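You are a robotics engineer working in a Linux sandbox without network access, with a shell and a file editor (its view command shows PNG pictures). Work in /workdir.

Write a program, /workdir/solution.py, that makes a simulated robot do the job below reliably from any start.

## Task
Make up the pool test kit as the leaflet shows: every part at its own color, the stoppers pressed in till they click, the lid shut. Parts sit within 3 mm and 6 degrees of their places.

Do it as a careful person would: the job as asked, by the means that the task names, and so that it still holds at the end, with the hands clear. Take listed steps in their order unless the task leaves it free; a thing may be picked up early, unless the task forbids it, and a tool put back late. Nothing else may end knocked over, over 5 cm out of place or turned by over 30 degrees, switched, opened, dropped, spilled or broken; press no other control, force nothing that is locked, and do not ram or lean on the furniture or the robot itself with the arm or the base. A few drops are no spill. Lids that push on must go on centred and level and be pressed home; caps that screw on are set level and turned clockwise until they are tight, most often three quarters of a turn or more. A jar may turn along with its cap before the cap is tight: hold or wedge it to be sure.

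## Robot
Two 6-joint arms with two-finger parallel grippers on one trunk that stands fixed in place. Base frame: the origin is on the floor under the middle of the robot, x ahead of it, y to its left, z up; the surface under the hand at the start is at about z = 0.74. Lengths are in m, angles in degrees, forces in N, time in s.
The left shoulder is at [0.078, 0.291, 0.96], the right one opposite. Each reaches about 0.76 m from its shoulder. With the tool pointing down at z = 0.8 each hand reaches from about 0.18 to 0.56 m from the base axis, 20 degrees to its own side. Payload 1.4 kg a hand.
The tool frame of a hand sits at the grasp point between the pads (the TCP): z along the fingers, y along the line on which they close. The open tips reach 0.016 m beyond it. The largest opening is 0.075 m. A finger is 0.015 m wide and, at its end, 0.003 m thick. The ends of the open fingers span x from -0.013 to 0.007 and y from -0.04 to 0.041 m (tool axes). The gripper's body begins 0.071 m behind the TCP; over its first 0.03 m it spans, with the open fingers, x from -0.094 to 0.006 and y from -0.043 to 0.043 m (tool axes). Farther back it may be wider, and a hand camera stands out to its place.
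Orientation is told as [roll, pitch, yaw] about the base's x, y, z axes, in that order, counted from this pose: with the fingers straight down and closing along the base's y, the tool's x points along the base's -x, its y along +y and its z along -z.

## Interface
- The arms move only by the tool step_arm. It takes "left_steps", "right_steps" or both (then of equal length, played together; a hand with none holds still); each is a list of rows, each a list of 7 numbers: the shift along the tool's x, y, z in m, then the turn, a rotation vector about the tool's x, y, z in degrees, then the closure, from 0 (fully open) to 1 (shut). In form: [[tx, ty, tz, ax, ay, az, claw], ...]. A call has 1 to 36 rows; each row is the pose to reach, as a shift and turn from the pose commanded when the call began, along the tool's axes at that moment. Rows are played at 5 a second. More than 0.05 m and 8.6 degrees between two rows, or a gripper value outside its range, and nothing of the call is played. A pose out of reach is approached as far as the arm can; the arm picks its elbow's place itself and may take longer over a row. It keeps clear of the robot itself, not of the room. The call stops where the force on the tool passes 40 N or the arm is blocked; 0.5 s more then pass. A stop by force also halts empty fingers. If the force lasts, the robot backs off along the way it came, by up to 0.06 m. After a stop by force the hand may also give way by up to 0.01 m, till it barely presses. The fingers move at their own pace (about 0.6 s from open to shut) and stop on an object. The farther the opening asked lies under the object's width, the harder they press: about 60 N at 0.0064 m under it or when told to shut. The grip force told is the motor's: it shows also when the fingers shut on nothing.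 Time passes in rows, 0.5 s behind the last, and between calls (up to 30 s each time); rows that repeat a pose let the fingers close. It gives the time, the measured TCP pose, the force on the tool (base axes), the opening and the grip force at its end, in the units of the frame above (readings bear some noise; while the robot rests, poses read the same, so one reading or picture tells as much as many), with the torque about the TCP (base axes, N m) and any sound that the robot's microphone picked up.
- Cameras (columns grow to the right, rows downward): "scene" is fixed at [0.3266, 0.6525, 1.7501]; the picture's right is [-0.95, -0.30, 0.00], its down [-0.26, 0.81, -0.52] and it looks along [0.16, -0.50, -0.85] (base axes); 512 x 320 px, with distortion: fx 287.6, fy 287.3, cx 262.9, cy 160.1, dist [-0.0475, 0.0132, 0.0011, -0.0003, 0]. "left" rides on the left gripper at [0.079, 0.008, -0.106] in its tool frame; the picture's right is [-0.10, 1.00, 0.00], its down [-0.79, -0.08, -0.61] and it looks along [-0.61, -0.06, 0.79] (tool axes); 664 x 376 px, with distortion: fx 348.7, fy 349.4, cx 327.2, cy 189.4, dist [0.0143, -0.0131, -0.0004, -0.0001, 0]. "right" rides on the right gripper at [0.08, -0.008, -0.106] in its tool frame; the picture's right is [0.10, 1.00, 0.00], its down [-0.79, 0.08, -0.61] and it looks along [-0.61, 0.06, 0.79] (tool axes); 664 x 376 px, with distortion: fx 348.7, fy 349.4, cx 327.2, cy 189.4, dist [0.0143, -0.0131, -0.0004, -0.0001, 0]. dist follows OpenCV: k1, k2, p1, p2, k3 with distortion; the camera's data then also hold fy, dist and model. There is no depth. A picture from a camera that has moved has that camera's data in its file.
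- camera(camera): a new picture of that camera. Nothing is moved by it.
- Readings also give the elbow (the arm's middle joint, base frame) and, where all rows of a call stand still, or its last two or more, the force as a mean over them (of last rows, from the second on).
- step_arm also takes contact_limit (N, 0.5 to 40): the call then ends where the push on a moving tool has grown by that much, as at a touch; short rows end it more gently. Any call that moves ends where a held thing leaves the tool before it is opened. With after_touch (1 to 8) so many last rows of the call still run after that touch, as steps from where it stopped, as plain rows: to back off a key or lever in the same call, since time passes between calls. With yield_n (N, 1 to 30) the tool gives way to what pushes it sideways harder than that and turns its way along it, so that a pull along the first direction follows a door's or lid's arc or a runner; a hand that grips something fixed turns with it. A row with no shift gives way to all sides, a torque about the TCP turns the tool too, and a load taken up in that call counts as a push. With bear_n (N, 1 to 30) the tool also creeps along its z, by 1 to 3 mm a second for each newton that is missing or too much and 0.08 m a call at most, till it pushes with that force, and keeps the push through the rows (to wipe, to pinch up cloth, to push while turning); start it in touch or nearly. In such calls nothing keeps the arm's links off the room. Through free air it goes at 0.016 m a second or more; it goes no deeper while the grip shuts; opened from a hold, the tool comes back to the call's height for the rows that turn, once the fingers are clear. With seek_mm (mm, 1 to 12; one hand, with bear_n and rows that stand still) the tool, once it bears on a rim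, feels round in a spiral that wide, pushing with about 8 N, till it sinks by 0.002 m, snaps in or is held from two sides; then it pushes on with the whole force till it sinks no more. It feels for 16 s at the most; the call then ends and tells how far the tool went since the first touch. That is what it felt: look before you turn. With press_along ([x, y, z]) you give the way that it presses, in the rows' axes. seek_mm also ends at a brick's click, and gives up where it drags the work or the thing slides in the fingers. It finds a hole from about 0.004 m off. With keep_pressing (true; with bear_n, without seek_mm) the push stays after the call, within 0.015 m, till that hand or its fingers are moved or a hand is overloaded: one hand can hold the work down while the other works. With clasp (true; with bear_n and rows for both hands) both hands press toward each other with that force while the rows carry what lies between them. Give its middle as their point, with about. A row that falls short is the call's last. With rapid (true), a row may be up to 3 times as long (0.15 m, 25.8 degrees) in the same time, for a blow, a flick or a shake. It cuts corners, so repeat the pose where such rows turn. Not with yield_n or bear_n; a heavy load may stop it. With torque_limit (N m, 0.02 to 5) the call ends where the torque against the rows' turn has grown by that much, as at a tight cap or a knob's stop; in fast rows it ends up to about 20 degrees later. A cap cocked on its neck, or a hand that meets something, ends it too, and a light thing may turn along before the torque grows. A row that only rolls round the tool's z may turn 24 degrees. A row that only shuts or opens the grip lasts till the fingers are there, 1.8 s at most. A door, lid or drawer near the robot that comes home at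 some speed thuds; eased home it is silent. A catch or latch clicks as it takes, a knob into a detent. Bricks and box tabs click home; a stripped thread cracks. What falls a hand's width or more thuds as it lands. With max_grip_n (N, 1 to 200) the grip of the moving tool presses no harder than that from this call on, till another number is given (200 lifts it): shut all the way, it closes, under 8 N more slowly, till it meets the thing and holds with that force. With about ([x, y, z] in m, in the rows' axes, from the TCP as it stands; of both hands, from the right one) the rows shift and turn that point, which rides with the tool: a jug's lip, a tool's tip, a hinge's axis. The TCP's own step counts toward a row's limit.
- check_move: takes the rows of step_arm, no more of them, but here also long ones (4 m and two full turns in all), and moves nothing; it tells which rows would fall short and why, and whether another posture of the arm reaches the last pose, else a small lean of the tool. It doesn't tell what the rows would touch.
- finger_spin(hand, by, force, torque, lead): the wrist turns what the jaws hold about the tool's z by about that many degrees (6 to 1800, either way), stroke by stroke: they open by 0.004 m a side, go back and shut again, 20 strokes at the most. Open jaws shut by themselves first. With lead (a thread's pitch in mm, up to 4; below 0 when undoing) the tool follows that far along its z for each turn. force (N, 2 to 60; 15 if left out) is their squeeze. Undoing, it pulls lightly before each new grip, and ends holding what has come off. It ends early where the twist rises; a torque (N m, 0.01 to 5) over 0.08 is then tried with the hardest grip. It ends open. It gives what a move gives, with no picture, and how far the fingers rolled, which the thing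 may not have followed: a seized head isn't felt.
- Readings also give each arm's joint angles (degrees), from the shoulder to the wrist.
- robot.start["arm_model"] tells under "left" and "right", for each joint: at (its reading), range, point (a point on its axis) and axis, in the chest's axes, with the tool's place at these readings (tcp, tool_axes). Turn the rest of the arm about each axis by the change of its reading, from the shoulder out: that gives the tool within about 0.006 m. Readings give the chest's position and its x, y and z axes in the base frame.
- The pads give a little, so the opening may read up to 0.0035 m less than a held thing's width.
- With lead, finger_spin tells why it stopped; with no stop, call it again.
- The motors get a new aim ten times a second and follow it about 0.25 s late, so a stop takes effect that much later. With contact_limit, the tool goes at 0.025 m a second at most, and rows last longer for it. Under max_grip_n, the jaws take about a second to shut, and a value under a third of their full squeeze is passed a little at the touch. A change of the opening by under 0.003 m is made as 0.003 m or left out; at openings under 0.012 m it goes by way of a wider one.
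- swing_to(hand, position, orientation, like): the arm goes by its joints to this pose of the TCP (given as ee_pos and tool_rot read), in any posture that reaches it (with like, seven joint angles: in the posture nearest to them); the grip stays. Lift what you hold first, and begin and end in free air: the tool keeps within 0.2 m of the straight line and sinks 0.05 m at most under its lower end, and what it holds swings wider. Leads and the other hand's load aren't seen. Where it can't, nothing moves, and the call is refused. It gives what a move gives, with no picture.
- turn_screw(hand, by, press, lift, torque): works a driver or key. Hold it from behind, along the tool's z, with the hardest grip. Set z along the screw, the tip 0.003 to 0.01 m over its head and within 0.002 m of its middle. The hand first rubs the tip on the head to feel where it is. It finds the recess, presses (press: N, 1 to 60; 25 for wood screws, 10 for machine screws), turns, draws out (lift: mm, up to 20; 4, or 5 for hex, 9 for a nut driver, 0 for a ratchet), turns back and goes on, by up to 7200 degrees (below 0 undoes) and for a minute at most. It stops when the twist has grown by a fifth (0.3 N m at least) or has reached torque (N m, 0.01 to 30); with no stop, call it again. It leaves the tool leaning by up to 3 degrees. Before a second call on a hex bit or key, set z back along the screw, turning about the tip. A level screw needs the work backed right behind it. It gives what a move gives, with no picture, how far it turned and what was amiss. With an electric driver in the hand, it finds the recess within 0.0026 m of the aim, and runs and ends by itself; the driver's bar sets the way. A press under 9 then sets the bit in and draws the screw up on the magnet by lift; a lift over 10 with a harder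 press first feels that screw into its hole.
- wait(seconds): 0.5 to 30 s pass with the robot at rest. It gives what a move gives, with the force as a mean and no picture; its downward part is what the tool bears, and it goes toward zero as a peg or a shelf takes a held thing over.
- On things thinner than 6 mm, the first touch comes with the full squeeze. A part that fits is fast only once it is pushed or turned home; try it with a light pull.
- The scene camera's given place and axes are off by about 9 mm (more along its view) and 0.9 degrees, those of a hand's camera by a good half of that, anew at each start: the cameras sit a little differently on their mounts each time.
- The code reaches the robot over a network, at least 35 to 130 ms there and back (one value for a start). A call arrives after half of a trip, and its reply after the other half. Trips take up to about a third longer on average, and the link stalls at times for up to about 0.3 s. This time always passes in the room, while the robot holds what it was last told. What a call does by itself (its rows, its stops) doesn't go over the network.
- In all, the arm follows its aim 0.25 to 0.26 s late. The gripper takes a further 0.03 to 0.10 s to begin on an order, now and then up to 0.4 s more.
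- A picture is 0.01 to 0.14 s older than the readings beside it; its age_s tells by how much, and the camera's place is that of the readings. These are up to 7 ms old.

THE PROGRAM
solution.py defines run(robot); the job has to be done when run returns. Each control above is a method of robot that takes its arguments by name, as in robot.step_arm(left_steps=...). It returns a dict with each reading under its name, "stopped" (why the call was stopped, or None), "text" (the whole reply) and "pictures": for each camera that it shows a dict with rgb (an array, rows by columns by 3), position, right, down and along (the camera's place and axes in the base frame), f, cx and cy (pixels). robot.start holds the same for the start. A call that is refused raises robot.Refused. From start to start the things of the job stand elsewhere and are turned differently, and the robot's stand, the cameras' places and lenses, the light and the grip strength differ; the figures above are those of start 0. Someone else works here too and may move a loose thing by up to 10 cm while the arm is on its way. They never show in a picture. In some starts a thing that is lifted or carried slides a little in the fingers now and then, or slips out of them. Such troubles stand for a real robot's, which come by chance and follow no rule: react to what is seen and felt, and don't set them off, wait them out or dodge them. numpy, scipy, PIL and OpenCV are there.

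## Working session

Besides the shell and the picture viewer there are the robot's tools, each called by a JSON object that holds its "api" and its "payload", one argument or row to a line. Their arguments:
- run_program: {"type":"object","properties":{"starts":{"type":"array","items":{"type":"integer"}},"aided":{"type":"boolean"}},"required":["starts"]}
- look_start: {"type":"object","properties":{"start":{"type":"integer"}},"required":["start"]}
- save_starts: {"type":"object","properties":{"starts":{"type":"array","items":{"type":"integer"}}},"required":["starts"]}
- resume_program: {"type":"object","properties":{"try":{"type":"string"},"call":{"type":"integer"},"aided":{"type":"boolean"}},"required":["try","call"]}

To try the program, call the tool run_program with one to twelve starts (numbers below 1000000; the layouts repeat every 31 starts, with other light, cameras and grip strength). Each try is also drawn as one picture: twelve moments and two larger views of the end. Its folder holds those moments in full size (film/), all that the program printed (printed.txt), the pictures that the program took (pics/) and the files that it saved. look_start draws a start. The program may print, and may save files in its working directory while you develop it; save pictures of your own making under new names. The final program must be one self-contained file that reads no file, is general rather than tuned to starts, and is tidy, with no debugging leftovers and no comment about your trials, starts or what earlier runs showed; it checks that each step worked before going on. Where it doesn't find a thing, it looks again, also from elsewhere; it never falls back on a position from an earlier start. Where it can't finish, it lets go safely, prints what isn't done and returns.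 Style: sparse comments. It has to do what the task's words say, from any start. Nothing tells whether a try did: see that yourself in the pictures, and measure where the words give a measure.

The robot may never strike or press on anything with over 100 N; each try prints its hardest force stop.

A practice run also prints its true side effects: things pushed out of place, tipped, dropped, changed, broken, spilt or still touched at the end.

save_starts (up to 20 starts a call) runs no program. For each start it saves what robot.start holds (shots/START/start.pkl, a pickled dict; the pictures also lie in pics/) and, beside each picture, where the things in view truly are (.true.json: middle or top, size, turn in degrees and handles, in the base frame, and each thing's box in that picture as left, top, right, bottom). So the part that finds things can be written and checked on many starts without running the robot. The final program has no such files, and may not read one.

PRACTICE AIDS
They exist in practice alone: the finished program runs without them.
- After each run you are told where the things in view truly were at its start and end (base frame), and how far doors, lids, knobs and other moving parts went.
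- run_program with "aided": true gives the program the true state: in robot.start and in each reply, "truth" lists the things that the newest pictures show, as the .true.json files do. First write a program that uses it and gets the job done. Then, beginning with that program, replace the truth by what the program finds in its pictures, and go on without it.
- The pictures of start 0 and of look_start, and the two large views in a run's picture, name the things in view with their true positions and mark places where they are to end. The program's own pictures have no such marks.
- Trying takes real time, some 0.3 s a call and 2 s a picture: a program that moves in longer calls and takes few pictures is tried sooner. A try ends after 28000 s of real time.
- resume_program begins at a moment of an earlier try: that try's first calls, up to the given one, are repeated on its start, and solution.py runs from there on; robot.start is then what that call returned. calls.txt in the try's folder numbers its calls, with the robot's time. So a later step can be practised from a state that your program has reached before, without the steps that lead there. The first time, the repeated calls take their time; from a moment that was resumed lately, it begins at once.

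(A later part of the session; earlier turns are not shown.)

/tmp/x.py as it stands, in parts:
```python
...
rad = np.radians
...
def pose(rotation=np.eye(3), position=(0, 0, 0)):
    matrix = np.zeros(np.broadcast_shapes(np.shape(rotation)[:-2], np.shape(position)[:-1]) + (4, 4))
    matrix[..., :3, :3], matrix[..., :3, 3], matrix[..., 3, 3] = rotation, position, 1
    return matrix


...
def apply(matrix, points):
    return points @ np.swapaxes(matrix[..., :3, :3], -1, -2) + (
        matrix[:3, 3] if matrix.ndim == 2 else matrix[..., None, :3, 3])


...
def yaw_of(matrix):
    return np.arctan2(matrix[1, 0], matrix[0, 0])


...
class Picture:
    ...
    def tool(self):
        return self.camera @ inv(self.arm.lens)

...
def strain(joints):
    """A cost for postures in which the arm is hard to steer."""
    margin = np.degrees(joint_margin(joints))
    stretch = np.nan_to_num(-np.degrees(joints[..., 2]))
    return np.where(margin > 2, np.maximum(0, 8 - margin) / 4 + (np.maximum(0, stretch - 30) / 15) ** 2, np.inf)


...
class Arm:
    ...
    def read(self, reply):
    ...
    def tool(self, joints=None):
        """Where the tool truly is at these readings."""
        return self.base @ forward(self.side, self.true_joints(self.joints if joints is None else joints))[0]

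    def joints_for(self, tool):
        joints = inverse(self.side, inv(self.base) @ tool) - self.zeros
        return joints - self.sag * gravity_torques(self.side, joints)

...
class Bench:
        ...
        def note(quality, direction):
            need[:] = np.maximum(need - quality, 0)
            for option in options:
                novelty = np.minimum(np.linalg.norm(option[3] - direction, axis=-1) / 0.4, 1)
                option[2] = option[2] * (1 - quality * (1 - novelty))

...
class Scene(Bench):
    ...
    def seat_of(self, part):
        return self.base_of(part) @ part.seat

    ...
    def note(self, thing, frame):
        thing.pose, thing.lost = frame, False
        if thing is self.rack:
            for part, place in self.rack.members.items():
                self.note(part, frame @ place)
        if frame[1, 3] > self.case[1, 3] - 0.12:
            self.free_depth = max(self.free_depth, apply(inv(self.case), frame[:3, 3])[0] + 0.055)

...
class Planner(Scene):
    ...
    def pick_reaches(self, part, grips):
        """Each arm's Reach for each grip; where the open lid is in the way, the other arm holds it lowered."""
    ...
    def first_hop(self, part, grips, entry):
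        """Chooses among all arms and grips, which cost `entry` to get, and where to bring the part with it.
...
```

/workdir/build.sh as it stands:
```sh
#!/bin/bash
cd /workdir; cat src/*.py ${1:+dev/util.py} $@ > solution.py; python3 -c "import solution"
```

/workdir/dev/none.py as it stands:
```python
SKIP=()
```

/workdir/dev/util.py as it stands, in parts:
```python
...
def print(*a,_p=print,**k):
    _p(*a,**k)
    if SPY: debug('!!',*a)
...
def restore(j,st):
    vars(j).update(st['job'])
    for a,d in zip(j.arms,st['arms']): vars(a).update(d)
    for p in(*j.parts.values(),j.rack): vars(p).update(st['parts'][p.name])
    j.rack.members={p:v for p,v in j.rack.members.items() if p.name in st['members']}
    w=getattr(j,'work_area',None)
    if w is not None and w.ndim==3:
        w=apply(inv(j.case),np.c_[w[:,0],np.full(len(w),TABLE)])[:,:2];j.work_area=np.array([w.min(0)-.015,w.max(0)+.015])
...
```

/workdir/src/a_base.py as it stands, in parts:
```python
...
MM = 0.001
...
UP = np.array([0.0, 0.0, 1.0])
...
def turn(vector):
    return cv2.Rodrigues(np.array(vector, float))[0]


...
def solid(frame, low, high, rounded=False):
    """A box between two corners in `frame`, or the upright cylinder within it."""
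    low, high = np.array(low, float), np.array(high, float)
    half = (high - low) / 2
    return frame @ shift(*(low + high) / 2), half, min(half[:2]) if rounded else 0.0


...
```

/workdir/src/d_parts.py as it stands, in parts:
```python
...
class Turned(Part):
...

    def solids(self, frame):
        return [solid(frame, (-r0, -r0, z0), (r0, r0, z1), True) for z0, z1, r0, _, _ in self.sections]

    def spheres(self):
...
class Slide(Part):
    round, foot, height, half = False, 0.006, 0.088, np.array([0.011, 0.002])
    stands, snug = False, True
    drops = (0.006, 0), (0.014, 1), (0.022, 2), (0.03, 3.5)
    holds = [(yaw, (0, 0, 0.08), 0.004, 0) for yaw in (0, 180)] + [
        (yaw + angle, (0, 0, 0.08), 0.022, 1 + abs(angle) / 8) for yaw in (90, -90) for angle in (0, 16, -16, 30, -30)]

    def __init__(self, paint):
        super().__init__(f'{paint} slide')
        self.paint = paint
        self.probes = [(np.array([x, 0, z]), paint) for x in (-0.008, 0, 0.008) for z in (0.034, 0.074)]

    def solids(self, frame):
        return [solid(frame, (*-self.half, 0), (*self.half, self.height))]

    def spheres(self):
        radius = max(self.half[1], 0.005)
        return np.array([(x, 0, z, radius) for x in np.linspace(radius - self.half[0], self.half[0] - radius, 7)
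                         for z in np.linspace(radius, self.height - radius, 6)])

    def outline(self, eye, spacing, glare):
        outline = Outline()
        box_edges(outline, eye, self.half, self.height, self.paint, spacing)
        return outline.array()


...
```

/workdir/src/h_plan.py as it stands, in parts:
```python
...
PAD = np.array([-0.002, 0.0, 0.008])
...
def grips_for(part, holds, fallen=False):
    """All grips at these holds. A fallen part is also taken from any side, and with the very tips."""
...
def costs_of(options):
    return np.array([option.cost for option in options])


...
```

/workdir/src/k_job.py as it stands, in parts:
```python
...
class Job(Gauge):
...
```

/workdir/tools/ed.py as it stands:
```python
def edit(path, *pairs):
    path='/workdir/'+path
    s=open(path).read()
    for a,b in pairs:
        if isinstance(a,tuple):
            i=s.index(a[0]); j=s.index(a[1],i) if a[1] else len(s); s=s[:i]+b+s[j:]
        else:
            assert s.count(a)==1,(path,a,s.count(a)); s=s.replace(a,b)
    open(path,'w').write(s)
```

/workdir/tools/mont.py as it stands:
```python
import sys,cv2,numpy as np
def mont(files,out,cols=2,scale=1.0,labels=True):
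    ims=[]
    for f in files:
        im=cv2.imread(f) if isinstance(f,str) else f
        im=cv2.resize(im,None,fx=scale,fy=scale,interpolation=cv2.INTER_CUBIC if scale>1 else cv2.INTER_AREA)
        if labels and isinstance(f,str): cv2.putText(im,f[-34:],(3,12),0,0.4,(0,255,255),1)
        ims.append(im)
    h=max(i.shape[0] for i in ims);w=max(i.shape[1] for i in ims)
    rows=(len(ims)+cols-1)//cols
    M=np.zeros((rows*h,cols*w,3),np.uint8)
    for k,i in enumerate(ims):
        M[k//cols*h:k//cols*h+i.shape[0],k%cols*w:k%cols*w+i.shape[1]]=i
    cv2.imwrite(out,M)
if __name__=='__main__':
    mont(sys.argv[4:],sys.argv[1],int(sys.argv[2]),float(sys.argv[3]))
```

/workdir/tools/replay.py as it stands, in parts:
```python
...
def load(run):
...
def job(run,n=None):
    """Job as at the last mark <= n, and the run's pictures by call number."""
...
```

```bash
cd /workdir && for r in runs/05[0-9]_start* runs/06[0-7]_start*; do [ -f $r/debug.txt ] && awk -v R=$(basename $r) '/slide (left|right) tilt/{l=$0} / gap /{if(l!=""){print R, l, "|", $0; l=""}}' $r/debug.txt | grep " 0.022 " | sed 's/  */ /g' | cut -c1-150; done; grep -n "yellow slide" -B2 -A14 runs/065_start73/debug.txt | cut -c1-160 | head -60
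```

```text
050_start10 [495 107s] yellow slide right tilt 30.0 0.022 lid False open 0.046 | [503 108s] gap 21.3 55.2 [ 1.7 -0.2 0.4]
050_start4 [519 115s] yellow slide right tilt 30.0 0.022 lid False open 0.046 | [528 116s] gap 21.1 53.3 [-1. -1.1 -0.7]
050_start4 [552 120s] red slide right tilt 30.0 0.022 lid False open 0.046 | [561 120s] gap 21.1 52.4 [-2.8 -0.2 0.6]
050_start5 [499 102s] yellow slide right tilt 30.0 0.022 lid False open 0.046 | [507 102s] gap 21.1 58.9 [ 0.1 -0.1 0. ]
050_start5 [532 106s] red slide right tilt 30.0 0.022 lid False open 0.046 | [541 107s] gap 20.7 59.3 [ 2. -0.3 0. ]
051_start15 [469 128s] yellow slide right tilt 30.0 0.022 lid False open 0.046 | [478 129s] gap 21.0 53.3 [-2.6 -0.1 0. ]
051_start15 [502 132s] red slide right tilt 25.0 0.022 lid False open 0.046 | [510 133s] gap 21.1 53.3 [-0.9 -1.5 0.1]
053_start19 [478 176s] yellow slide right tilt 70.0 0.022 lid False open 0.046 | [486 176s] gap 20.8 53.9 [-1.3 -1.2 6.5]
053_start19 [497 192s] yellow slide left tilt 50.0 0.022 lid False open 0.046 | [506 192s] gap 20.4 54.1 [-0.7 0.7 3. ]
053_start19 [569 268s] yellow slide left tilt 80.0 0.022 lid False open 0.046 | [578 268s] gap 20.8 53.7 [-0.8 -0.5 2.6]
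053_start19 [589 281s] yellow slide left tilt 50.0 0.022 lid False open 0.046 | [597 282s] gap 0.0 39.5 [-1.4 0.4 3.6]
054_start32 [465 113s] yellow slide right tilt 25.0 0.022 lid False open 0.046 | [473 113s] gap 20.9 55.3 [ 1. 0.4 -0.4]
054_start32 [497 115s] red slide right tilt 20.0 0.022 lid False open 0.046 | [506 115s] gap 20.9 54.7 [ 2.1 -0.9 0.3]
054_start37 [488 126s] yellow slide right tilt 30.0 0.022 lid False open 0.046 | [497 126s] gap 21.0 52.9 [-2.2 -0.3 0. ]
054_start37 [521 129s] red slide right tilt 25.0 0.022 lid False open 0.046 | [529 129s] gap 21.0 52.8 [-0.7 0.1 0.6]
055_start17 [354 150s] yellow slide left tilt 100.0 0.022 lid False open 0.046 | [363 150s] gap 20.7 [-0.3 0.8 4.3]
055_start17 [374 164s] yellow slide left tilt 60.0 0.022 lid False open 0.046 | [382 165s] gap 21.0 [-0.3 0. 2.4]
061_start57 [623 179s] yellow slide right tilt 35.0 0.022 lid False open 0.046 | [632 179s] gap 20.9 [-0.1 0.1 0.8]
062_start63 [490 185s] yellow slide right tilt 25.0 0.022 lid False open 0.046 | [498 186s] gap 20.9 [ 0.6 -0.6 0.3]
062_start63 [522 189s] red slide right tilt 20.0 0.022 lid False open 0.046 | [530 189s] gap 20.9 [-1.3 0.6 0.9]
062_start66 [485 106s] yellow slide right tilt 30.0 0.022 lid False open 0.046 | [493 106s] gap 21.0 [-1.2 -0.5 -0.3]
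062_start66 [517 109s] red slide right tilt 25.0 0.022 lid False open 0.046 | [525 110s] gap 21.0 [2.5 0. 1.6]
062_start67 [461 104s] yellow slide right tilt 30.0 0.022 lid False open 0.046 | [469 104s] gap 21.1 [ 1. -0.8 0.4]
062_start67 [494 107s] red slide right tilt 25.0 0.022 lid False open 0.046 | [502 108s] gap 20.9 [-2.9 -0.5 0. ]
062_start68 [527 164s] yellow slide right tilt 30.0 0.022 lid False open 0.046 | [536 164s] gap 21.0 [-0.2 0.6 0.8]
062_start68 [562 168s] red slide right tilt 25.0 0.022 lid False open 0.046 | [570 168s] gap 21.1 [-0.7 0.3 0.5]
062_start70 [473 124s] yellow slide right tilt 15.0 0.022 lid False open 0.046 | [480 124s] gap 21.0 [-3. -1. 1.]
062_start70 [506 128s] red slide right tilt 15.0 0.022 lid False open 0.046 | [514 128s] gap 21.1 [ 0.3 -0.7 -0.2]
065_start68 [520 182s] yellow slide right tilt 30.0 0.022 lid False open 0.046 | [529 183s] gap 21.0 [0.8 0.8 1.2]
065_start68 [553 186s] red slide right tilt 25.0 0.022 lid False open 0.046 | [561 186s] gap 21.1 [-1.7 0. 0.2]
065_start72 [509 125s] yellow slide right tilt 30.0 0.022 lid False open 0.046 | [517 125s] gap 21.1 [ 0.5 0.7 -0.2]
065_start72 [541 128s] red slide right tilt 20.0 0.022 lid False open 0.046 | [549 128s] gap 21.1 [-1. 0.5 -0.1]
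065_start73 [451 120s] yellow slide right tilt 45.0 0.022 lid True open 0.034 | [464 121s] gap 20.0 [-2.3 -0.6 0.7]
065_start77 [471 114s] yellow slide right tilt 30.0 0.022 lid False open 0.046 | [479 115s] gap 20.9 [ 1.7 -0.2 -0.4]
065_start77 [505 117s] red slide right tilt 20.0 0.022 lid False open 0.046 | [513 117s] gap 21.2 [-3.6 -0.2 0.8]
067_start88 [625 206s] yellow slide right tilt 35.0 0.022 lid False open 0.046 | [633 206s] gap 20.9 [-0.5 0.4 0.2]
067_start88 [658 209s] red slide right tilt 30.0 0.022 lid False open 0.046 | [666 209s] gap 21.0 [-2.6 0.2 0.6]
067_start94 [464 164s] yellow slide right tilt 25.0 0.022 lid False open 0.046 | [472 165s] gap 21.1 [-1.6 0.2 1.1]
067_start94 [497 167s] red slide right tilt 20.0 0.022 lid False open 0.046 | [505 167s] gap 20.8 [-1.2 -0.4 0.6]
319-[451 119s]  done 0.895 [(209, np.int64(232))] [-1.33 -0.09 -1.56  2.97 -4.62  2.52] true [0.437, -0.076, 0.784] tilt 0 z [0.744, 0.824]
320-[451 120s]  plan 13.185 entry 6.675 own 5.5 station 0 1
321:[451 120s] yellow slide right tilt 45.0 0.022 lid True open 0.034
322-[455 121s]  tab 0.05 18
323-[457 121s]  led 0.05 [-1.59  0.57  1.17] [ 2.4 -2.2 -0.8] {}
324-[460 121s]  seen 0.935 72 [ -2.04  -5.92  -1.33  20.61 -14.55 -97.13]
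325-[463 121s]  seen 0.938 76 [ -0.97   1.53   0.03  -0.93   0.18 -45.43]
326-[464 121s]  gap 20.0 [-2.3 -0.6  0.7]
327-[467 121s]  held 0.642 68 -0.699 [-1.87  2.48  0.06 10.99  6.31 -2.32] true [0.688, -0.222, 0.889] tilt 2 z [0.845, 0.933]
328-[469 121s]  raised 0.05 [-0.58 -1.1  -0.41] [-4.3  3.7 -0.7] {}
329-[471 121s]  released 
330-[473 121s]  plan 1.009 entry 0.0 own 0.0 station 0 1
331:[474 121s] !! yellow slide: the right arm was stopped: stopped in row 16 (right hand): the held thing left the tool; the commanded pose is now the measured 
332-[475 121s] survey 3 0.0 0.0
333:[486 123s]  candidates yellow slide ['0.14 0.362,-0.161 0', '0.11 0.573,-0.190 0', '0.05 0.306,-0.129 0']
334-[486 123s]  closer []
335-[486 123s] survey 6 0.439 0.244
336:[506 129s]  candidates yellow slide ['0.12 0.360,-0.156 0', '0.11 0.369,-0.162 0', '0.05 0.427,-0.198 2']
337-[506 129s]  closer []
338-[506 129s] survey 12 0.171 0.055
339:[544 145s]  candidates yellow slide ['0.13 0.441,-0.177 2', '0.11 0.370,-0.162 0', '0.05 0.580,-0.187 0']
340-[544 145s]  closer []
341-[548 145s]  tab 0.05 18
342-[550 145s]  led 0.05 [-1.32 -0.65  0.75] [ 0.  -1.1  0.2] {}
343-[550 145s] survey 5 0.556 0.044
344:[565 147s]  candidates yellow slide ['-0.09 0.877,0.134 0']
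345-[565 147s]  closer []
346-[567 148s]  raised 0.05 [-0.12  0.27  0.27] [-3.7 -1.8 -0.6] {}
347-[569 148s]  released 
348-[575 148s]  tab 0.05 18
349-[577 148s]  led 0.05 [-2.88  0.75  0.51] [ 3.2 -2.8 -0.9] {}
350-[577 148s] survey 5 0.422 0.044
351:[592 150s]  candidates yellow slide ['0.01 0.482,-0.243 0']
352-[592 150s]  closer []
353-[594 150s]  raised 0.05 [-1.19 -0.49 -0.87] [ 3.2 -3.5  0.9] {}
354-[596 150s]  released 
355-[598 150s] Traceback (most recent call last):
356-  File "solution.py", line 2646, in run
357-    job.install(part)
358-    ~~~~~~~~~~~^^^^^^
359-  File "solution.py", line 2513, in install
360-    self.find_again(part)
361-    ~~~~~~~~~~~~~~~^^^^^^
362-  File "solution.py", line 2206, in find_again
363-    raise Stuck(f'the {thing.name} was not found')
364:<run_path>.Stuck: the yellow slide was not found
365-
366:[598 150s] !! Stopped: the yellow slide was not found. Not done: yellow slide, red slide, yellow stopper, red stopper, shutting the lid.
```

```bash
cd /workdir/tools && cat > s1.py <<'EOF'
from replay import *
S.debug=lambda*a:None
L=pickle.load(open('/workdir/runs/065_start73/log.pkl','rb'))
print(sorted(L['marks']))
j,pics,L=job('065_start73',490)
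for n in('yellow slide','red slide'):
    p=j.parts[n];G=j.grips[p];opt=j.pick_reaches(p,G)
    print(n,p.pose[:3,3],np.degrees(yaw_of(p.pose)),'case',j.case[:3,3],np.degrees(yaw_of(j.case)),[q.name for q in j.parts.values() if not q.placed])
    c=costs_of(opt)
    for k in np.argsort(c+np.tile(costs_of(G),2))[:25]:
        if np.isfinite(c[k]):
            g=G[k%len(G)];y=g.tool[:3,1]
            print('lr'[k//len(G)],f'{c[k]:.1f} own {g.cost:.1f} w{g.width} tilt {np.degrees(np.arccos(-g.tool[2,2])):.0f} y-ang {np.degrees(np.arctan2(y[1],y[0])):.0f}',opt[k].lid_lowered,opt[k].opening, strain(j.arms[k//len(G)].joints_for(opt[k].tool)))
    j.rack.members.pop(p,None);p.placed=True;j.note(p,j.seat_of(p))
EOF
python3 s1.py
```

```text
[88, 114, 138, 163, 187, 213, 237, 263, 287, 311, 335, 368, 393, 425, 451, 598]Traceback (most recent call last):
  File "/workdir/tools/s1.py", line 5, in <module>
    j,pics,L=job('065_start73',490)
             ~~~^^^^^^^^^^^^^^^^^^^
  File "/workdir/tools/replay.py", line 23, in job
    restore(j,pickle.loads(L['marks'][max([m for m in ms if m<=(n or 0)] or ms[:1])]));pics={}
    ^^^^^^^
NameError: name 'restore' is not defined
```

```bash
cd /workdir && cmp solution.py snap/final_068.py && echo same && ./build.sh dev/none.py && cd tools && python3 s1.py
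```

```text
same
[88, 114, 138, 163, 187, 213, 237, 263, 287, 311, 335, 368, 393, 425, 451, 598]
yellow slide [ 0.69 -0.22  0.75] -104.36832158875579 case [ 0.49 -0.07  0.74] 0.4802318068134799 ['yellow slide', 'red slide', 'yellow stopper', 'red stopper']
r 6.7 own 5.5 w0.022 tilt 45 y-ang -150 True 0.034 0.0025729035980916097
r 6.5 own 5.8 w0.022 tilt 50 y-ang -150 True 0.034 0.0
r 6.6 own 6.0 w0.022 tilt 55 y-ang -150 True 0.034 0.0
r 6.7 own 6.2 w0.022 tilt 60 y-ang -150 True 0.034 0.0
r 7.8 own 5.2 w0.022 tilt 40 y-ang -150 True 0.034 0.8868787518633535
r 7.5 own 6.5 w0.022 tilt 65 y-ang -150 True 0.034 0.0
red slide [ 0.68 -0.27  0.75] -104.36832158875579 case [ 0.49 -0.07  0.74] 0.4802318068134799 ['red slide', 'yellow stopper', 'red stopper']
r 2.3 own 3.8 w0.022 tilt 45 y-ang -164 False 0.046 0.0
r 2.2 own 4.0 w0.022 tilt 50 y-ang -164 False 0.046 0.0
r 0.3 own 6.0 w0.022 tilt 55 y-ang -150 False 0.046 0.0
r 0.0 own 6.2 w0.022 tilt 60 y-ang -150 False 0.046 0.0
r 2.1 own 4.2 w0.022 tilt 55 y-ang -164 False 0.046 0.0
r 3.0 own 3.5 w0.022 tilt 40 y-ang -164 False 0.046 0.01835693983323425
r 0.0 own 6.5 w0.022 tilt 65 y-ang -150 False 0.046 0.0
r 0.8 own 5.8 w0.022 tilt 50 y-ang -150 False 0.046 0.0
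r 2.1 own 4.5 w0.022 tilt 60 y-ang -164 False 0.046 0.0
r 2.0 own 4.8 w0.022 tilt 65 y-ang -164 False 0.046 0.0
r 0.0 own 6.8 w0.022 tilt 70 y-ang -150 False 0.046 0.0
r 1.8 own 5.0 w0.022 tilt 70 y-ang -164 False 0.046 0.0
r 1.4 own 5.5 w0.022 tilt 45 y-ang -150 False 0.034 0.0
r 2.3 own 5.2 w0.022 tilt 40 y-ang -150 False 0.034 0.07212136284895325
r 4.6 own 3.2 w0.022 tilt 35 y-ang -164 False 0.046 1.2590080303613154
r 5.3 own 5.0 w0.022 tilt 35 y-ang -150 False 0.034 1.6716362513000858
```

```bash
cd /workdir/tools && cat > s2.py <<'EOF'
from replay import *
import glob,multiprocessing as mp
S.debug=lambda*a:None
exec(open(sys.argv[1]).read()) if len(sys.argv)>1 else 0
runs={}
for r in sorted(glob.glob('/workdir/runs/06[1-7]_start*')):
    runs[int(r.split('start')[1])%31]=r.split('/')[-1]
runs[11]='065_start73'
def one(k):
    L=pickle.load(open(f'/workdir/runs/{runs[k]}/log.pkl','rb'))
    j=Job(types.SimpleNamespace(start=L['start']))
    for m in sorted(L['marks']):
        restore(j,pickle.loads(L['marks'][m]))
        if j.parts['block'].placed: break
    else: return f'{k} no block'
    j.grips={p:grips_for(p,p.holds) for p in j.parts.values()}
    o=f'{k} '
    for n in('yellow slide','red slide'):
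        p=j.parts[n];G=j.grips[p];t=time.time();opt=j.pick_reaches(p,G)
        try: i,put,seat=j.first_hop(p,G,costs_of(opt))
        except Trouble: o+='NONE';continue
        g=G[i%len(G)];y=g.tool[:3,1];a=(np.degrees(np.arctan2(y[1],y[0]))+90)%180-90
        o+=f"| {n[:3]} ({p.pose[0,3]:.2f},{p.pose[1,3]:.2f}) {'lr'[i//len(G)]} {opt[i].cost:.1f}+{g.cost:.1f}+{put.cost:.1f} w{g.width*1e3:.0f} tilt {np.degrees(np.arccos(-g.tool[2,2])):.0f} ang {a:.0f} pad {np.round(apply(g.tool,PAD)*1e3)} drop {put.drop*1e3:.0f}{' LID'*opt[i].lid_lowered}{'' if seat else ' RELAY'} {time.time()-t:.0f}s "
        j.rack.members.pop(p,None);p.placed=True;j.note(p,j.seat_of(p))
    return o
import time
with mp.Pool(4) as P:
    for o in P.imap(one,sorted(runs)): print(o,flush=True)
EOF
nproc; OMP_NUM_THREADS=1 python3 s2.py
```

```text
2
0 | yel (0.52,-0.08) r 0.2+0.2+1.4 w4 tilt 35 ang 90 pad [ 0.  0. 80.] drop 14 1s | red (0.50,-0.13) r 0.2+0.5+1.3 w4 tilt 40 ang 90 pad [ 0.  0. 80.] drop 14 1s 
1 | yel (0.56,-0.35) r 0.1+1.0+1.1 w22 tilt 25 ang 0 pad [ 0.  0. 80.] drop 14 1s | red (0.55,-0.40) r 0.1+1.0+2.6 w22 tilt 20 ang 0 pad [ 0.  0. 80.] drop 22 1s 
2 | yel (0.63,-0.03) r 6.8+1.5+1.2 w4 tilt 60 ang 90 pad [ 0.  0. 80.] drop 14 LID 1s | red (0.62,-0.07) r 0.6+1.5+1.2 w4 tilt 60 ang 90 pad [ 0.  0. 80.] drop 14 0s 
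3 | yel (0.34,-0.19) r 0.4+0.0+0.9 w4 tilt 15 ang 90 pad [ 0.  0. 80.] drop 6 1s | red (0.35,-0.24) r 0.5+0.0+0.9 w4 tilt 15 ang 90 pad [ 0.  0. 80.] drop 6 1s 
4 | yel (0.56,-0.21) r 0.1+1.0+1.2 w22 tilt 30 ang 0 pad [ 0.  0. 80.] drop 14 1s | red (0.58,-0.26) r 0.1+1.0+2.9 w22 tilt 25 ang 0 pad [ 0.  0. 80.] drop 22 1s 
5 | yel (0.58,-0.26) r 0.0+1.0+1.2 w22 tilt 30 ang 0 pad [ 0.  0. 80.] drop 14 1s | red (0.58,-0.31) r 0.1+1.0+2.8 w22 tilt 25 ang 0 pad [ 0.  0. 80.] drop 22 1s 
6 | yel (0.50,-0.21) r 0.1+1.0+1.2 w22 tilt 30 ang 0 pad [ 0.  0. 80.] drop 14 1s | red (0.51,-0.26) r 0.0+1.0+2.9 w22 tilt 25 ang 0 pad [ 0.  0. 80.] drop 22 1s 
7 | yel (0.41,-0.32) r 0.5+0.0+1.0 w4 tilt 15 ang 90 pad [ 0.  0. 80.] drop 6 1s | red (0.41,-0.37) r 0.6+0.3+0.7 w4 tilt 10 ang 90 pad [ 0.  0. 80.] drop 6 1s 
8 | yel (0.53,-0.31) r 0.1+1.0+0.9 w22 tilt 15 ang 0 pad [ 0.  0. 80.] drop 6 1s | red (0.53,-0.36) r 0.0+1.0+2.4 w22 tilt 15 ang 0 pad [ 0.  0. 80.] drop 22 1s 
9 | yel (0.43,-0.28) r 0.4+0.0+1.0 w4 tilt 15 ang 90 pad [ 0.  0. 80.] drop 6 1s | red (0.42,-0.33) r 0.4+0.0+0.9 w4 tilt 15 ang 90 pad [ 0.  0. 80.] drop 6 1s 
10 | yel (0.57,-0.26) r 0.1+1.0+1.2 w22 tilt 30 ang 0 pad [ 0.  0. 80.] drop 14 1s | red (0.56,-0.31) r 0.1+1.0+2.6 w22 tilt 20 ang 0 pad [ 0.  0. 80.] drop 22 1s 
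11 | yel (0.69,-0.22) r 6.7+5.5+1.0 w22 tilt 45 ang 30 pad [ 0.  0. 80.] drop 14 LID 3s | red (0.68,-0.27) r 0.3+6.0+2.0 w22 tilt 55 ang 30 pad [ 0.  0. 80.] drop 22 3s 
12 | yel (0.41,-0.23) r 0.3+0.0+1.0 w4 tilt 15 ang 90 pad [ 0.  0. 80.] drop 6 2s | red (0.39,-0.28) r 0.3+0.0+1.0 w4 tilt 15 ang 90 pad [ 0.  0. 80.] drop 6 2s 
13 | yel (0.40,-0.27) r 0.4+0.0+1.0 w4 tilt 15 ang 90 pad [ 0.  0. 80.] drop 6 1s | red (0.40,-0.32) r 0.5+0.0+0.9 w4 tilt 15 ang 90 pad [ 0.  0. 80.] drop 6 1s 
14 | yel (0.49,-0.20) r 0.4+0.0+1.2 w4 tilt 25 ang 90 pad [ 0.  0. 80.] drop 14 1s | red (0.49,-0.25) r 0.4+0.0+1.2 w4 tilt 30 ang 90 pad [ 0.  0. 80.] drop 14 1s 
15 | yel (0.56,-0.25) r 0.1+1.0+1.2 w22 tilt 30 ang 0 pad [ 0.  0. 80.] drop 14 1s | red (0.56,-0.30) r 0.1+1.0+2.7 w22 tilt 20 ang 0 pad [ 0.  0. 80.] drop 22 1s 
16 | yel (0.52,-0.25) r 0.3+0.0+1.0 w4 tilt 15 ang 90 pad [ 0.  0. 80.] drop 6 1s | red (0.50,-0.29) r 0.3+0.0+1.0 w4 tilt 15 ang 90 pad [ 0.  0. 80.] drop 6 1s 
17 | yel (0.47,-0.26) r 0.3+0.0+1.1 w4 tilt 15 ang 90 pad [ 0.  0. 80.] drop 6 2s | red (0.45,-0.31) r 0.4+0.0+1.0 w4 tilt 15 ang 90 pad [ 0.  0. 80.] drop 6 1s 
18 | yel (0.48,-0.09) r 0.3+0.0+1.2 w4 tilt 25 ang 90 pad [ 0.  0. 80.] drop 14 2s | red (0.47,-0.14) r 0.3+0.0+1.2 w4 tilt 30 ang 90 pad [ 0.  0. 80.] drop 14 2s 
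19 | yel (0.54,-0.11) r 0.3+0.0+1.3 w4 tilt 30 ang 90 pad [ 0.  0. 80.] drop 14 1s | red (0.52,-0.16) r 0.3+0.2+1.3 w4 tilt 35 ang 90 pad [ 0.  0. 80.] drop 14 1s 
20 | yel (0.42,-0.16) r 0.5+0.0+0.9 w4 tilt 15 ang 90 pad [ 0.  0. 80.] drop 6 2s | red (0.44,-0.20) r 0.5+0.0+1.0 w4 tilt 15 ang 90 pad [ 0.  0. 80.] drop 6 1s 
21 | yel (0.47,-0.17) r 0.4+0.0+1.2 w4 tilt 30 ang 90 pad [ 0.  0. 80.] drop 14 1s | red (0.48,-0.22) r 0.5+0.0+1.3 w4 tilt 30 ang 90 pad [ 0.  0. 80.] drop 14 1s 
22 | yel (0.51,-0.23) r 0.4+0.0+1.3 w4 tilt 30 ang 90 pad [ 0.  0. 80.] drop 14 1s | red (0.50,-0.28) r 0.4+0.0+1.0 w4 tilt 15 ang 90 pad [ 0.  0. 80.] drop 6 1s 
23 | yel (0.57,-0.16) r 0.4+0.0+1.2 w4 tilt 30 ang 90 pad [ 0.  0. 80.] drop 14 1s | red (0.55,-0.21) r 0.3+0.0+1.2 w4 tilt 30 ang 90 pad [ 0.  0. 80.] drop 14 1s 
24 | yel (0.36,-0.19) r 0.4+0.0+0.9 w4 tilt 15 ang 90 pad [ 0.  0. 80.] drop 6 1s | red (0.37,-0.24) r 0.4+0.0+1.0 w4 tilt 15 ang 90 pad [ 0.  0. 80.] drop 6 1s 
25 | yel (0.43,-0.13) r 0.5+0.0+1.2 w4 tilt 25 ang 90 pad [ 0.  0. 80.] drop 14 2s | red (0.45,-0.17) r 0.5+0.0+1.2 w4 tilt 30 ang 90 pad [ 0.  0. 80.] drop 14 1s 
26 | yel (0.62,-0.33) r 0.2+1.2+1.2 w22 tilt 35 ang 0 pad [ 0.  0. 80.] drop 14 1s | red (0.60,-0.37) r 0.1+1.0+2.9 w22 tilt 30 ang 0 pad [ 0.  0. 80.] drop 22 1s 
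27 | yel (0.50,-0.19) r 0.3+0.2+1.2 w4 tilt 35 ang 90 pad [ 0.  0. 80.] drop 14 1s | red (0.48,-0.23) r 0.3+0.0+0.9 w4 tilt 15 ang 90 pad [ 0.  0. 80.] drop 6 1s 
28 | yel (0.48,-0.09) r 0.3+0.0+1.2 w4 tilt 25 ang 90 pad [ 0.  0. 80.] drop 14 1s | red (0.48,-0.14) r 0.4+0.0+1.1 w4 tilt 30 ang 90 pad [ 0.  0. 80.] drop 14 1s 
29 | yel (0.51,-0.24) r 0.3+0.0+1.3 w4 tilt 15 ang 90 pad [ 0.  0. 80.] drop 6 1s | red (0.49,-0.29) r 0.4+0.0+1.2 w4 tilt 30 ang 90 pad [ 0.  0. 80.] drop 14 1s 
30 | yel (0.49,-0.14) r 0.3+0.0+1.2 w4 tilt 25 ang 90 pad [ 0.  0. 80.] drop 14 1s | red (0.48,-0.19) r 0.3+0.0+1.2 w4 tilt 30 ang 90 pad [ 0.  0. 80.] drop 14 1s 
```

```bash
cd /workdir/tools && grep -n "def tool_axes" -A8 ../src/*.py && grep -n "def hand_spheres" -B14 -A22 ../src/e_space.py && cat > s3.py <<'EOF'
from replay import *
S.debug=lambda*a:None
L=pickle.load(open('/workdir/runs/065_start73/log.pkl','rb'))
for ahead,z in ((0,.08),(.003,.08),(.005,.08),(.004,.077),(.002,.075),(0,.074)):
  j=Job(types.SimpleNamespace(start=L['start']));restore(j,pickle.loads(L['marks'][451]))
  print('ahead',ahead,'z',z)
  for n in('yellow slide','red slide'):
    p=j.parts[n];o=n
    for angle in (0,8,16,23,30):
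        H=[(yaw+a,(ahead*np.cos(rad(yaw+a)),ahead*np.sin(rad(yaw+a)),z),.022,1) for yaw in(90,-90) for a in(angle,-angle)]
        G=grips_for(p,H);opt=j.pick_reaches(p,G)
        try: i,put,seat=j.first_hop(p,G,costs_of(opt))
        except Trouble: o+=f' | {angle}: none';p.lost=False;continue
        g=G[i%len(G)]
        o+=f" | {angle}: {opt[i].cost:.1f}+{g.cost:.1f}+{put.cost:.1f} t{np.degrees(np.arccos(-g.tool[2,2])):.0f} d{put.drop*1e3:.0f}{' LID'*opt[i].lid_lowered}{'' if seat else ' RELAY'}"
    print(o,flush=True)
    j.rack.members.pop(p,None);p.placed=True;j.note(p,j.seat_of(p))
EOF
python3 s3.py
```

```text
../src/a_base.py:95:def tool_axes(yaw, tilt, roll=0.0):
../src/a_base.py-96-    """Fingers pointing down, then tilted forward, with the camera behind them."""
../src/a_base.py-97-    angles = np.stack(np.broadcast_arrays(yaw, np.negative(tilt), roll), -1)
../src/a_base.py-98-    return Rotation.from_euler('ZYX', angles).as_matrix() * [-1, 1, -1]
../src/a_base.py-99-
../src/a_base.py-100-
../src/a_base.py-101-# ---------------------------------------------------------------- solids
../src/a_base.py-102-
../src/a_base.py-103-FAR = 0.03
python3.13: can't open file '/workdir/tools/s3.py': [Errno 2] No such file or directory
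```

```bash
cd /workdir/tools && grep -n -h "def hand_spheres" -B14 -A22 ../src/*.py; cat > s3.py <<'EOF'
from replay import *
S.debug=lambda*a:None
L=pickle.load(open('/workdir/runs/065_start73/log.pkl','rb'))
for ahead,z in ((0,.08),(.003,.08),(.005,.08),(.004,.077),(.002,.075),(0,.074)):
  j=Job(types.SimpleNamespace(start=L['start']));restore(j,pickle.loads(L['marks'][451]))
  print('ahead',ahead,'z',z)
  for n in('yellow slide','red slide'):
    p=j.parts[n];o=n
    for angle in (0,8,16,23,30):
        H=[(yaw+a,(ahead*np.cos(rad(yaw+a)),ahead*np.sin(rad(yaw+a)),z),.022,1) for yaw in(90,-90) for a in(angle,-angle)]
        G=grips_for(p,H);opt=j.pick_reaches(p,G)
        try: i,put,seat=j.first_hop(p,G,costs_of(opt))
        except Trouble: o+=f' | {angle}: none';p.lost=False;continue
        g=G[i%len(G)]
        o+=f" | {angle}: {opt[i].cost:.1f}+{g.cost:.1f}+{put.cost:.1f} t{np.degrees(np.arccos(-g.tool[2,2])):.0f} d{put.drop*1e3:.0f}{' LID'*opt[i].lid_lowered}{'' if seat else ' RELAY'}"
    print(o,flush=True)
    j.rack.members.pop(p,None);p.placed=True;j.note(p,j.seat_of(p))
EOF
python3 s3.py
```

```text
232-
233-
234-def hand_pieces(gap):
235-    """The fingers and their rails as convex point sets in the tool frame."""
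236-    pieces = []
237-    for sign in (1, -1):
238-        cuts = [[(x, sign * (gap / 2 + y), z) for x in (far, FINGER_FRONT) for y in (0, thick)]
239-                for z, far, thick in FINGER]
240-        pieces += [np.array(a + b) for a, b in zip(cuts[:-2], cuts[1:])]
241-    half = max(0.05, gap / 2 + 0.025)
242-    return pieces + [np.array(list(itertools.product((-0.094, 0.007), (-half, half), (-0.061, -0.085))))]
243-
244-
245-@functools.lru_cache(64)
246:def hand_spheres(gap):
247-    """The whole hand as rows of x, y, z and radius in the tool frame."""
248-    spheres = []
249-    for z in np.array([15, 9, 2, -6, -14, -23, -33, -44, -55]) * MM:
250-        far, thick = finger_cut(z)
251-        radius = thick / 2
252-        count = int((FINGER_FRONT - far) / max(1.4 * radius, 0.005)) + 1
253-        for x in np.linspace(far + radius, FINGER_FRONT - radius, count):
254-            spheres += [(x, sign * (gap / 2 + radius), z, radius) for sign in (1, -1)]
255-    half = max(0.046, gap / 2 + 0.025) - 0.012
256-    spheres += [(x, y, -0.073, 0.013) for x in np.linspace(-0.083, -0.005, 5) for y in np.linspace(-half, half, 6)]
257-    spheres += [(-HAND_OFFSET, 0, z, 0.031) for z in (-0.1, -0.125, -0.15)]
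258-    spheres += [(x, 0, -0.113, 0.007) for x in np.linspace(0, 0.065, 6)]
259-    return np.array(spheres + [(-0.084, 0, -0.095, 0.018), (0.086, 0, -0.114, 0.02)])
260-
261-
ahead 0 z 0.08
yellow slide | 0: none | 8: none | 16: none | 23: 7.6+1.8+1.0 t45 d14 LID | 30: 6.7+1.8+1.0 t45 d14 LID
red slide | 0: none | 8: 5.4+1.8+2.9 t45 d22 LID | 16: 2.2+2.0+2.2 t50 d22 | 23: 0.3+2.5+2.1 t60 d22 | 30: 0.3+2.2+2.0 t55 d22
ahead 0.003 z 0.08
yellow slide | 0: none | 8: none | 16: none | 23: 7.8+1.8+1.0 t45 d14 LID | 30: 6.6+1.8+1.0 t45 d14 LID
red slide | 0: none | 8: 5.4+1.8+2.3 t45 d22 LID | 16: 2.4+1.8+2.1 t45 d22 | 23: 0.2+2.8+2.0 t65 d22 | 30: 1.5+1.8+1.3 t45 d14
ahead 0.005 z 0.08
yellow slide | 0: none | 8: none | 16: none | 23: 7.6+2.0+1.0 t50 d14 LID | 30: 6.6+1.8+1.0 t45 d14 LID
red slide | 0: none | 8: 5.3+1.8+2.1 t45 d22 LID | 16: 2.5+1.8+2.1 t45 d22 | 23: 0.2+2.8+2.0 t65 d22 | 30: 0.5+2.2+1.4 t55 d14
ahead 0.004 z 0.077
yellow slide | 0: none | 8: none | 16: none | 23: 8.2+1.8+1.0 t45 d14 LID | 30: 7.0+1.8+1.0 t45 d14 LID
red slide | 0: none | 8: 5.4+1.8+2.6 t45 d22 LID | 16: 2.4+1.8+2.1 t45 d22 | 23: 0.2+2.8+2.0 t65 d22 | 30: 0.1+2.5+2.0 t60 d22
ahead 0.002 z 0.075
yellow slide | 0: none | 8: none | 16: none | 23: 8.0+2.0+1.0 t50 d14 LID | 30: 7.3+1.8+1.0 t45 d14 LID
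red slide | 0: none | 8: 5.4+1.8+3.6 t45 d30 LID | 16: 2.4+1.8+3.5 t45 d22 | 23: 0.4+2.5+2.4 t60 d22 | 30: 0.4+2.2+2.0 t55 d22
ahead 0 z 0.074
yellow slide | 0: none | 8: none | 16: none | 23: 7.8+2.0+1.2 t50 d14 LID | 30: 7.4+1.8+1.2 t45 d14 LID
red slide | 0: none | 8: 5.6+1.5+3.7 t40 d30 LID | 16: 2.3+1.8+3.6 t45 d30 | 23: 0.3+2.5+3.6 t60 d30 | 30: 0.0+2.5+2.7 t60 d22
```

```bash
cd /workdir && sed -n 462,476p runs/065_start73/calls.txt | cut -c1-330; echo; sed -n 518,532p runs/068_start104/calls.txt | cut -c1-330; cat dev/util.py | head -120; ls dev
```

```text
462 760.7 s wait
463 760.7 s camera
464 762.0 s step_arm
465 764.4 s step_arm
466 765.7 s wait
467 765.7 s camera
468 769.0 s step_arm
469 776.8 s step_arm
470 777.8 s step_arm
471 779.1 s step_arm
472 780.7 s step_arm
473 786.3 s step_arm
474 790.0 s step_arm
475 791.5 s wait
476 794.8 s step_arm

518 861.7 s camera
519 862.9 s step_arm
520 864.1 s step_arm
521 866.4 s step_arm
522 867.7 s wait
523 867.7 s camera
524 871.0 s step_arm
525 878.8 s step_arm
526 879.8 s step_arm
527 880.7 s step_arm
528 882.3 s step_arm
529 887.9 s step_arm
530 889.3 s step_arm
531 890.8 s wait
532 893.2 s step_arm
import pickle, time, sys, types, traceback, os
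np.set_printoptions(precision=2, suppress=True, linewidth=190)
SPY=None
def debug(*a):
    t=' '.join(str(np.round(x,3) if isinstance(x,(float,np.floating)) else x) for x in a)
    if SPY: open('debug.txt','a').write(f'[{SPY.n} {time.process_time():.0f}s] {t}\n')
    else: sys.stdout.write(t+'\n')
def print(*a,_p=print,**k):
    _p(*a,**k)
    if SPY: debug('!!',*a)
def extras(r): return {k:v for k,v in r.items() if not k.startswith(('left_','right_','chest')) and 'allow' not in k and k not in('text','pictures','truth','time_s') and v is not None}
def draw(tag,p,fits):
    if SPY is None: return
    im=cv2.resize(np.ascontiguousarray(p.rgb[...,::-1]),None,fx=2,fy=2,interpolation=cv2.INTER_CUBIC)
    for f in fits:
        if f is None: continue
        for u,m in zip(p.project(apply(f.pose,f.edges[:,0])),f.miss): cv2.circle(im,tuple((2*u+.5).round().astype(int)),1,(0,255,0) if abs(m)<.9 else (255,0,255),-1)
    cv2.imwrite(f'd{SPY.n:04d}_{tag}.jpg',im[::-1,::-1],[cv2.IMWRITE_JPEG_QUALITY,80])
class Spy:
    def __init__(s,robot,n=0):
        global SPY; SPY=s
        s.r=robot; s.start=robot.start; s.Refused=robot.Refused; s.log=[]; s.last=robot.start; s.n=n; s.truth={}; s.marks={}; s.moves=[]
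    def __getattr__(s,k):
        def call(**kw):
            s.n+=1; r=getattr(s.r,k)(**kw)
            for t in r.get('truth') or []: s.truth[t['name']]=t
            if k=='camera':
                d=dict(r['pictures'][kw['camera']]); d['rgb']=cv2.imencode('.png',np.asarray(d['rgb']))[1]
                s.log.append(dict(h=kw['camera'],n=s.n,r={a:b for a,b in s.last.items() if a not in('pictures','text')},pic=d,truth=r.get('truth')))
            elif 'left_ee_pos' in r: s.last=r; s.moves.append((s.n,k,kw,{a:b for a,b in r.items() if a not in('pictures','text','truth')}))
            return r
        return call
    def mark(s,j):
        s.marks[s.n]=pickle.dumps(state_of(j))
    def save(s,**kw):
        pickle.dump(dict(log=s.log,start=dict(s.start),truth=s.truth,marks=s.marks,moves=s.moves,**kw),open('log.pkl','wb'))
def plain(o): return {k:v for k,v in vars(o).items() if isinstance(v,(np.ndarray,float,int,bool,type(None)))}
PART_STATE=('pose','placed','lost','sought','sunk')
def state_of(j):
    return dict(job=plain(j),arms=[plain(a) for a in j.arms],parts={p.name:{k:getattr(p,k) for k in PART_STATE} for p in(*j.parts.values(),j.rack)},members=[p.name for p in j.rack.members])
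def restore(j,st):
    vars(j).update(st['job'])
    for a,d in zip(j.arms,st['arms']): vars(a).update(d)
    for p in(*j.parts.values(),j.rack): vars(p).update(st['parts'][p.name])
    j.rack.members={p:v for p,v in j.rack.members.items() if p.name in st['members']}
    w=getattr(j,'work_area',None)
    if w is not None and w.ndim==3:
        w=apply(inv(j.case),np.c_[w[:,0],np.full(len(w),TABLE)])[:,:2];j.work_area=np.array([w.min(0)-.015,w.max(0)+.015])
def resumed(robot,run,n):
    L=pickle.load(open(f'/workdir/runs/{run}/log.pkl','rb'))
    spy=Spy(robot,n);j=Job(types.SimpleNamespace(start=L['start']))
    if n in L.get('marks',{}): restore(j,pickle.loads(L['marks'][n]))
    else:
        for a,e in zip(j.arms,L['errors']): a.base,a.sag,a.zeros,a.lens=e[:4];a.claw=1
        j.case=L['case']
        for e in L['log']:
            a=j.arms[e['h']=='right'];a.read(e['r']);d=dict(e['pic']);d['rgb']=cv2.imdecode(d['rgb'],1);j.pictures.append(Picture(d,a))
        j.balance_colours();j.find_parts()
    if not j.pictures:
        for a in j.arms:
            e=[e for e in L['log'] if e['h']==a.name][1];a.read(e['r']);d=dict(e['pic']);d['rgb']=cv2.imdecode(d['rgb'],1);j.pictures.append(Picture(d,a))
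    for a in j.arms:
        a.robot=spy;a.read(robot.start)
        b=Arm(types.SimpleNamespace(start=L['start']),a.name)
        for m,k,kw,r in L['moves']:
            rows=kw.get(a.name+'_steps')
            if m<=n and rows: b.read(r);b.aim=b.reading() if r['stopped'] else b.aim@step(np.r_[rows[-1][:3],rad(rows[-1][3:6])])
        a.aim=b.aim
    spy.start=L['start'];spy.mark(j)
    return spy,j
def finish(spy,j): spy.mark(j);spy.save(case=j.case,errors=[(a.base,a.sag,a.zeros,a.lens) for a in j.arms])
VERBOSE=False
def true_of(part):
    for t in [t for e in SPY.log[:-3:-1] for t in e['truth'] or []]:
        n=t['name'].replace(' reagent bottle','').replace('large ','').replace(' color slide',' slide').replace('twin comparator ','').replace('sample ','')
        if n==part.name: return f"true {t['centre']} tilt {t.get('tilt')} z {t.get('foot_top_z')}"
    return ''
def on_plane(self, pixels, height):
    flat = (np.asarray(pixels, float) - self.centre) / self.focal
    r2 = (flat ** 2).sum(-1, keepdims=True)
    flat = flat / (1 + self.dist[0] * r2 + self.dist[1] * r2 ** 2)
    rays = np.concatenate([flat, np.ones_like(r2)], -1) @ self.camera[:3, :3].T
    return self.eye + rays * (height - self.eye[2]) / np.minimum(rays[..., 2:], -1e-3)

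Picture.on_plane=on_plane
collect.py
none.py
short.py
util.py
which.txt
x1.py
x10.py
x11.py
x12.py
x13.py
x15.py
x16.py
x17.py
x18.py
x19.py
x2.py
x3.py
x4.py
x5.py
x6.py
x7.py
x8.py
x9.py
```

```bash
cd /workdir/tools && python3 - <<'EOF'
import pickle
L=pickle.load(open('/workdir/runs/065_start73/log.pkl','rb'))
for n,k,kw,r in L['moves']:
    if 460<=n<=476: print(n,k,r['time_s'],r['right_finger_gap'],r['right_grip_force'],r.get('heard'),r['stopped'])
EOF
ls ../runs | grep -E "start(11|42)$"; grep -n "slide" -A8 ../runs/035_start11/debug.txt | grep -E "tilt [0-9]+\.0 |gap" | cut -c1-150; cat ../src/l_run.py; grep -n "def set_gap" -A22 ../src/f_arm.py; sed -n 1,60p ../src/d_parts.py | grep -n "squeeze"
```

```text
461 step_arm 759.4 0.0338 0.1 None None
462 wait 760.7 0.0338 0.0 None None
464 step_arm 762.0 0.02 56.2 None None
465 step_arm 764.4 0.02 56.3 None None
466 wait 765.7 0.02 55.9 None None
468 step_arm 769.0 0.02 56.2 None None
469 step_arm 776.8 0.02 55.8 None None
470 step_arm 777.8 0.02 55.7 None None
471 step_arm 779.1 0.02 55.8 None None
472 step_arm 780.7 0.02 55.9 None None
473 step_arm 786.3 0.02 55.9 None None
474 step_arm 790.0 0.0 43.4 None stopped in row 16 (right hand): the held thing left the tool; the commanded pose is now the measured one
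475 wait 791.5 0.0 43.0 None None
476 step_arm 794.8 0.0 43.2 None None
034_start11
035_start11
036_start11
037_start11
038_start11
039_start11
040_start11
041_start11
042_start11
043_start11
287:[454 93s] yellow slide right tilt 45.0 0.022 lid True open 0.034
292-[468 94s]  gap 20.5 56.1 [-3.3 -1.4  1. ]
350:[525 102s] red slide right tilt 60.0 0.022 lid False open 0.046
353-[534 103s]  gap 20.5 56.1 [-2.5 -0.5 -0.1]
def run(robot):
    robot = Spy(robot)  # dev
    job = Job(robot)
    try:
        job.first_look()
        job.calibrate()
        job.find_parts()
        job.mark_work_area()
        for part in job.parts.values():
            SPY.mark(job)  # dev
            if part.name in SKIP: continue  # dev
            job.install(part)
        SPY.mark(job)  # dev
        job.keep_upright(job.parts['stirrer'])
        job.shut_lid()
        print('The kit is made up and its lid is shut.')
    except Exception as problem:
        debug(traceback.format_exc())
        left = [part.name for part in job.parts.values() if not part.placed]
        print(f'Stopped: {problem}. Not done: {", ".join(left + ["shutting the lid"])}.')
    job.withdraw()
    finish(robot, job)  # dev


149:    def set_gap(self, gap, **options):
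150-        self.claw = float(np.clip(1 - gap / WIDEST, 0, 1))
151-        self.send([self.aim] * 2, **options)
152-
153-    def look(self):
154-        self.read(self.robot.wait(seconds=0.7))
155-        return Picture(self.robot.camera(camera=self.name)['pictures'][self.name], self)
156-
157-
158-def fit_fingers(pictures):
159-    """The tool's pose as its own camera sees the wide open fingers, and its covariance."""
160-    gap = max(picture.gap for picture in pictures)
161-    pictures = [picture for picture in pictures if picture.gap > gap - 0.0005]
162-    blend = copy.copy(pictures[0])
163-    blend.rgb = np.percentile([p.rgb for p in pictures], 75, axis=0).astype(np.uint8)
164-    gap, outline, brighter = np.mean([p.gap for p in pictures]), Outline(), (0.7, 0.7, 0.7)
165-    for sign in (1, -1):
166-        corners = [(FINGER_FRONT + (FINGER_TIP - z) / 100, sign * (gap / 2 + finger_cut(z)[1]), z)
167-                   for z in (0.015, -0.0113, -0.04)]
168-        for start, end in zip(corners, corners[1:]):
169-            outline.line(start, end, (0, sign, 0), brighter, 0.001)
170-        tip = [(FINGER_FRONT, sign * (gap / 2 + y), FINGER_TIP) for y in (0.001, 0.0013, 0.0016)]
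171-        outline.add(tip, (0, 1, 0), UP, brighter)
55:    foot, squeeze, weight, easy_tilt = 0.0, 60, 0.1, 30
```

```bash
cd /workdir/tools && sed -n 50,100p ../src/d_parts.py && cat > e.py <<'EOF'
from ed import edit
edit('src/d_parts.py',
("""        (yaw + angle, (0, 0, 0.08), 0.022, 1 + abs(angle) / 8) for yaw in (90, -90) for angle in (0, 16, -16, 30, -30)]
""","""        (yaw + angle, turn(rad(yaw + angle) * UP) @ (abs(angle) / 5 * MM, 0, 0.08), 0.022, 1 + (angle / 10) ** 2)
        for yaw in (90, -90) for angle in (0, 12, -12, 22, -22, 30, -30)]
"""),
("""    def solids(self, frame):
        return [solid(frame, (*-self.half, 0), (*self.half, self.height))]
""","""    def squeeze_for(self, tool):
        \"\"\"Held aslant by two corners, a slide may shoot out of a hard grip.\"\"\"
        return 25 if 0.1 < abs(tool[1, 1]) < 0.9 else self.squeeze

    def solids(self, frame):
        return [solid(frame, (*-self.half, 0), (*self.half, self.height))]
"""))
EOF
grep -n "^def turn" -A6 ../src/a_base.py; grep -n "squeeze" ../src/*.py
```

```text
class Part:
    """A loose part; its frame lies in the middle of its underside, z up."""

    round, stands, clicks, snug = True, True, False, False
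    foot, squeeze, weight, easy_tilt = 0.0, 60, 0.1, 30
    most_lean, most_shift = rad(4.5), np.inf
    skews, glares, slips = (), (False,), ()
    # How far above its seat it may be let go, and the cost of that.
    drops = ((0.0, 0), (0.011, 2.5))

    def __init__(self, name):
        self.name, self.pose = name, None
        self.lost, self.sought, self.sunk, self.placed = True, False, False, False
        self.host = self.seat = None
        self.faint = 0.08 * (name in ('white', 'tube', 'black', 'block', 'stirrer'))

    def stances(self, spacing=10):
        """The ways it can rest on the table."""
        yaws = rad(np.arange(0, 360, spacing))
        upright = [standing(0, 0, yaw, self.foot) for yaw in ([0] if self.round else yaws)]
        lying = [standing(0, 0, yaw, self.half[1]) @ pose(turn([roll, 0, 0])) @ shift(z=-self.height / 2)
                 for yaw in yaws for roll in rad([90, 60] if self.clicks else [90] if self.round else [90, -90])]
        return upright, lying + [standing(0, 0, 0, self.height) @ pose(turn([np.pi, 0, 0]))] * self.clicks

    def askew(self, offset):
        """Whether it sits badly with this pose in its seat's frame."""
        return lean_of(offset) > self.most_lean or np.hypot(*apply(offset, self.height / 2 * UP)[:2]) > self.most_shift


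class Turned(Part):
    """A round part made of sections: bottom, top, bottom radius and top radius in mm, and paint."""

    def __init__(self, name, sections, holds, weight=0.1, squeeze=60):
        super().__init__(name)
        self.weight, self.squeeze = weight, squeeze
        self.holds = [(0, (0, 0, height * MM), width * MM, cost) for height, width, cost in holds]
        self.sections = [(*np.array(section[:4]) * MM, section[4]) for section in sections]
        self.height = self.sections[-1][1]
        self.half = np.full(2, max(section[2] for section in self.sections))
        painted = [s for s in self.sections if s[4] not in (None, 'clear') and s[1] - s[0] > 0.005]
        self.probes = [(0.6 * (s[2] + s[3]) / 2 * np.array([x, y, 0]) + (s[0] + s[1]) / 2 * UP, s[4])
                       for s in painted for x, y in ((1, 0), (0, 1), (-1, 0), (0, -1))]

    def solids(self, frame):
        return [solid(frame, (-r0, -r0, z0), (r0, r0, z1), True) for z0, z1, r0, _, _ in self.sections]

    def spheres(self):
        return np.array([(0, 0, z, r0) for z0, z1, r0, _, _ in self.sections
                         for z in np.arange(max(z0, r0), min(z1, self.height - 0.6 * r0), 0.6 * r0)]
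                        + [(0, 0, self.height / 2, self.half[0])])
39:def turn(vector):
40-    return cv2.Rodrigues(np.array(vector, float))[0]
41-
42-
43-def step(six):
44-    return pose(turn(six[3:]), six[:3])
45-
../src/d_parts.py:55:    foot, squeeze, weight, easy_tilt = 0.0, 60, 0.1, 30
../src/d_parts.py:83:    def __init__(self, name, sections, holds, weight=0.1, squeeze=60):
../src/d_parts.py:85:        self.weight, self.squeeze = weight, squeeze
../src/d_parts.py:280:                           (65.3, 75, 12.5, 12.5, 'clear'), (75, 76, 12.3, 12.3, 'white')], [(64, 25, 0)], squeeze=40)
../src/k_job.py:112:        arm.set_gap(0, max_grip_n=part.squeeze)
```

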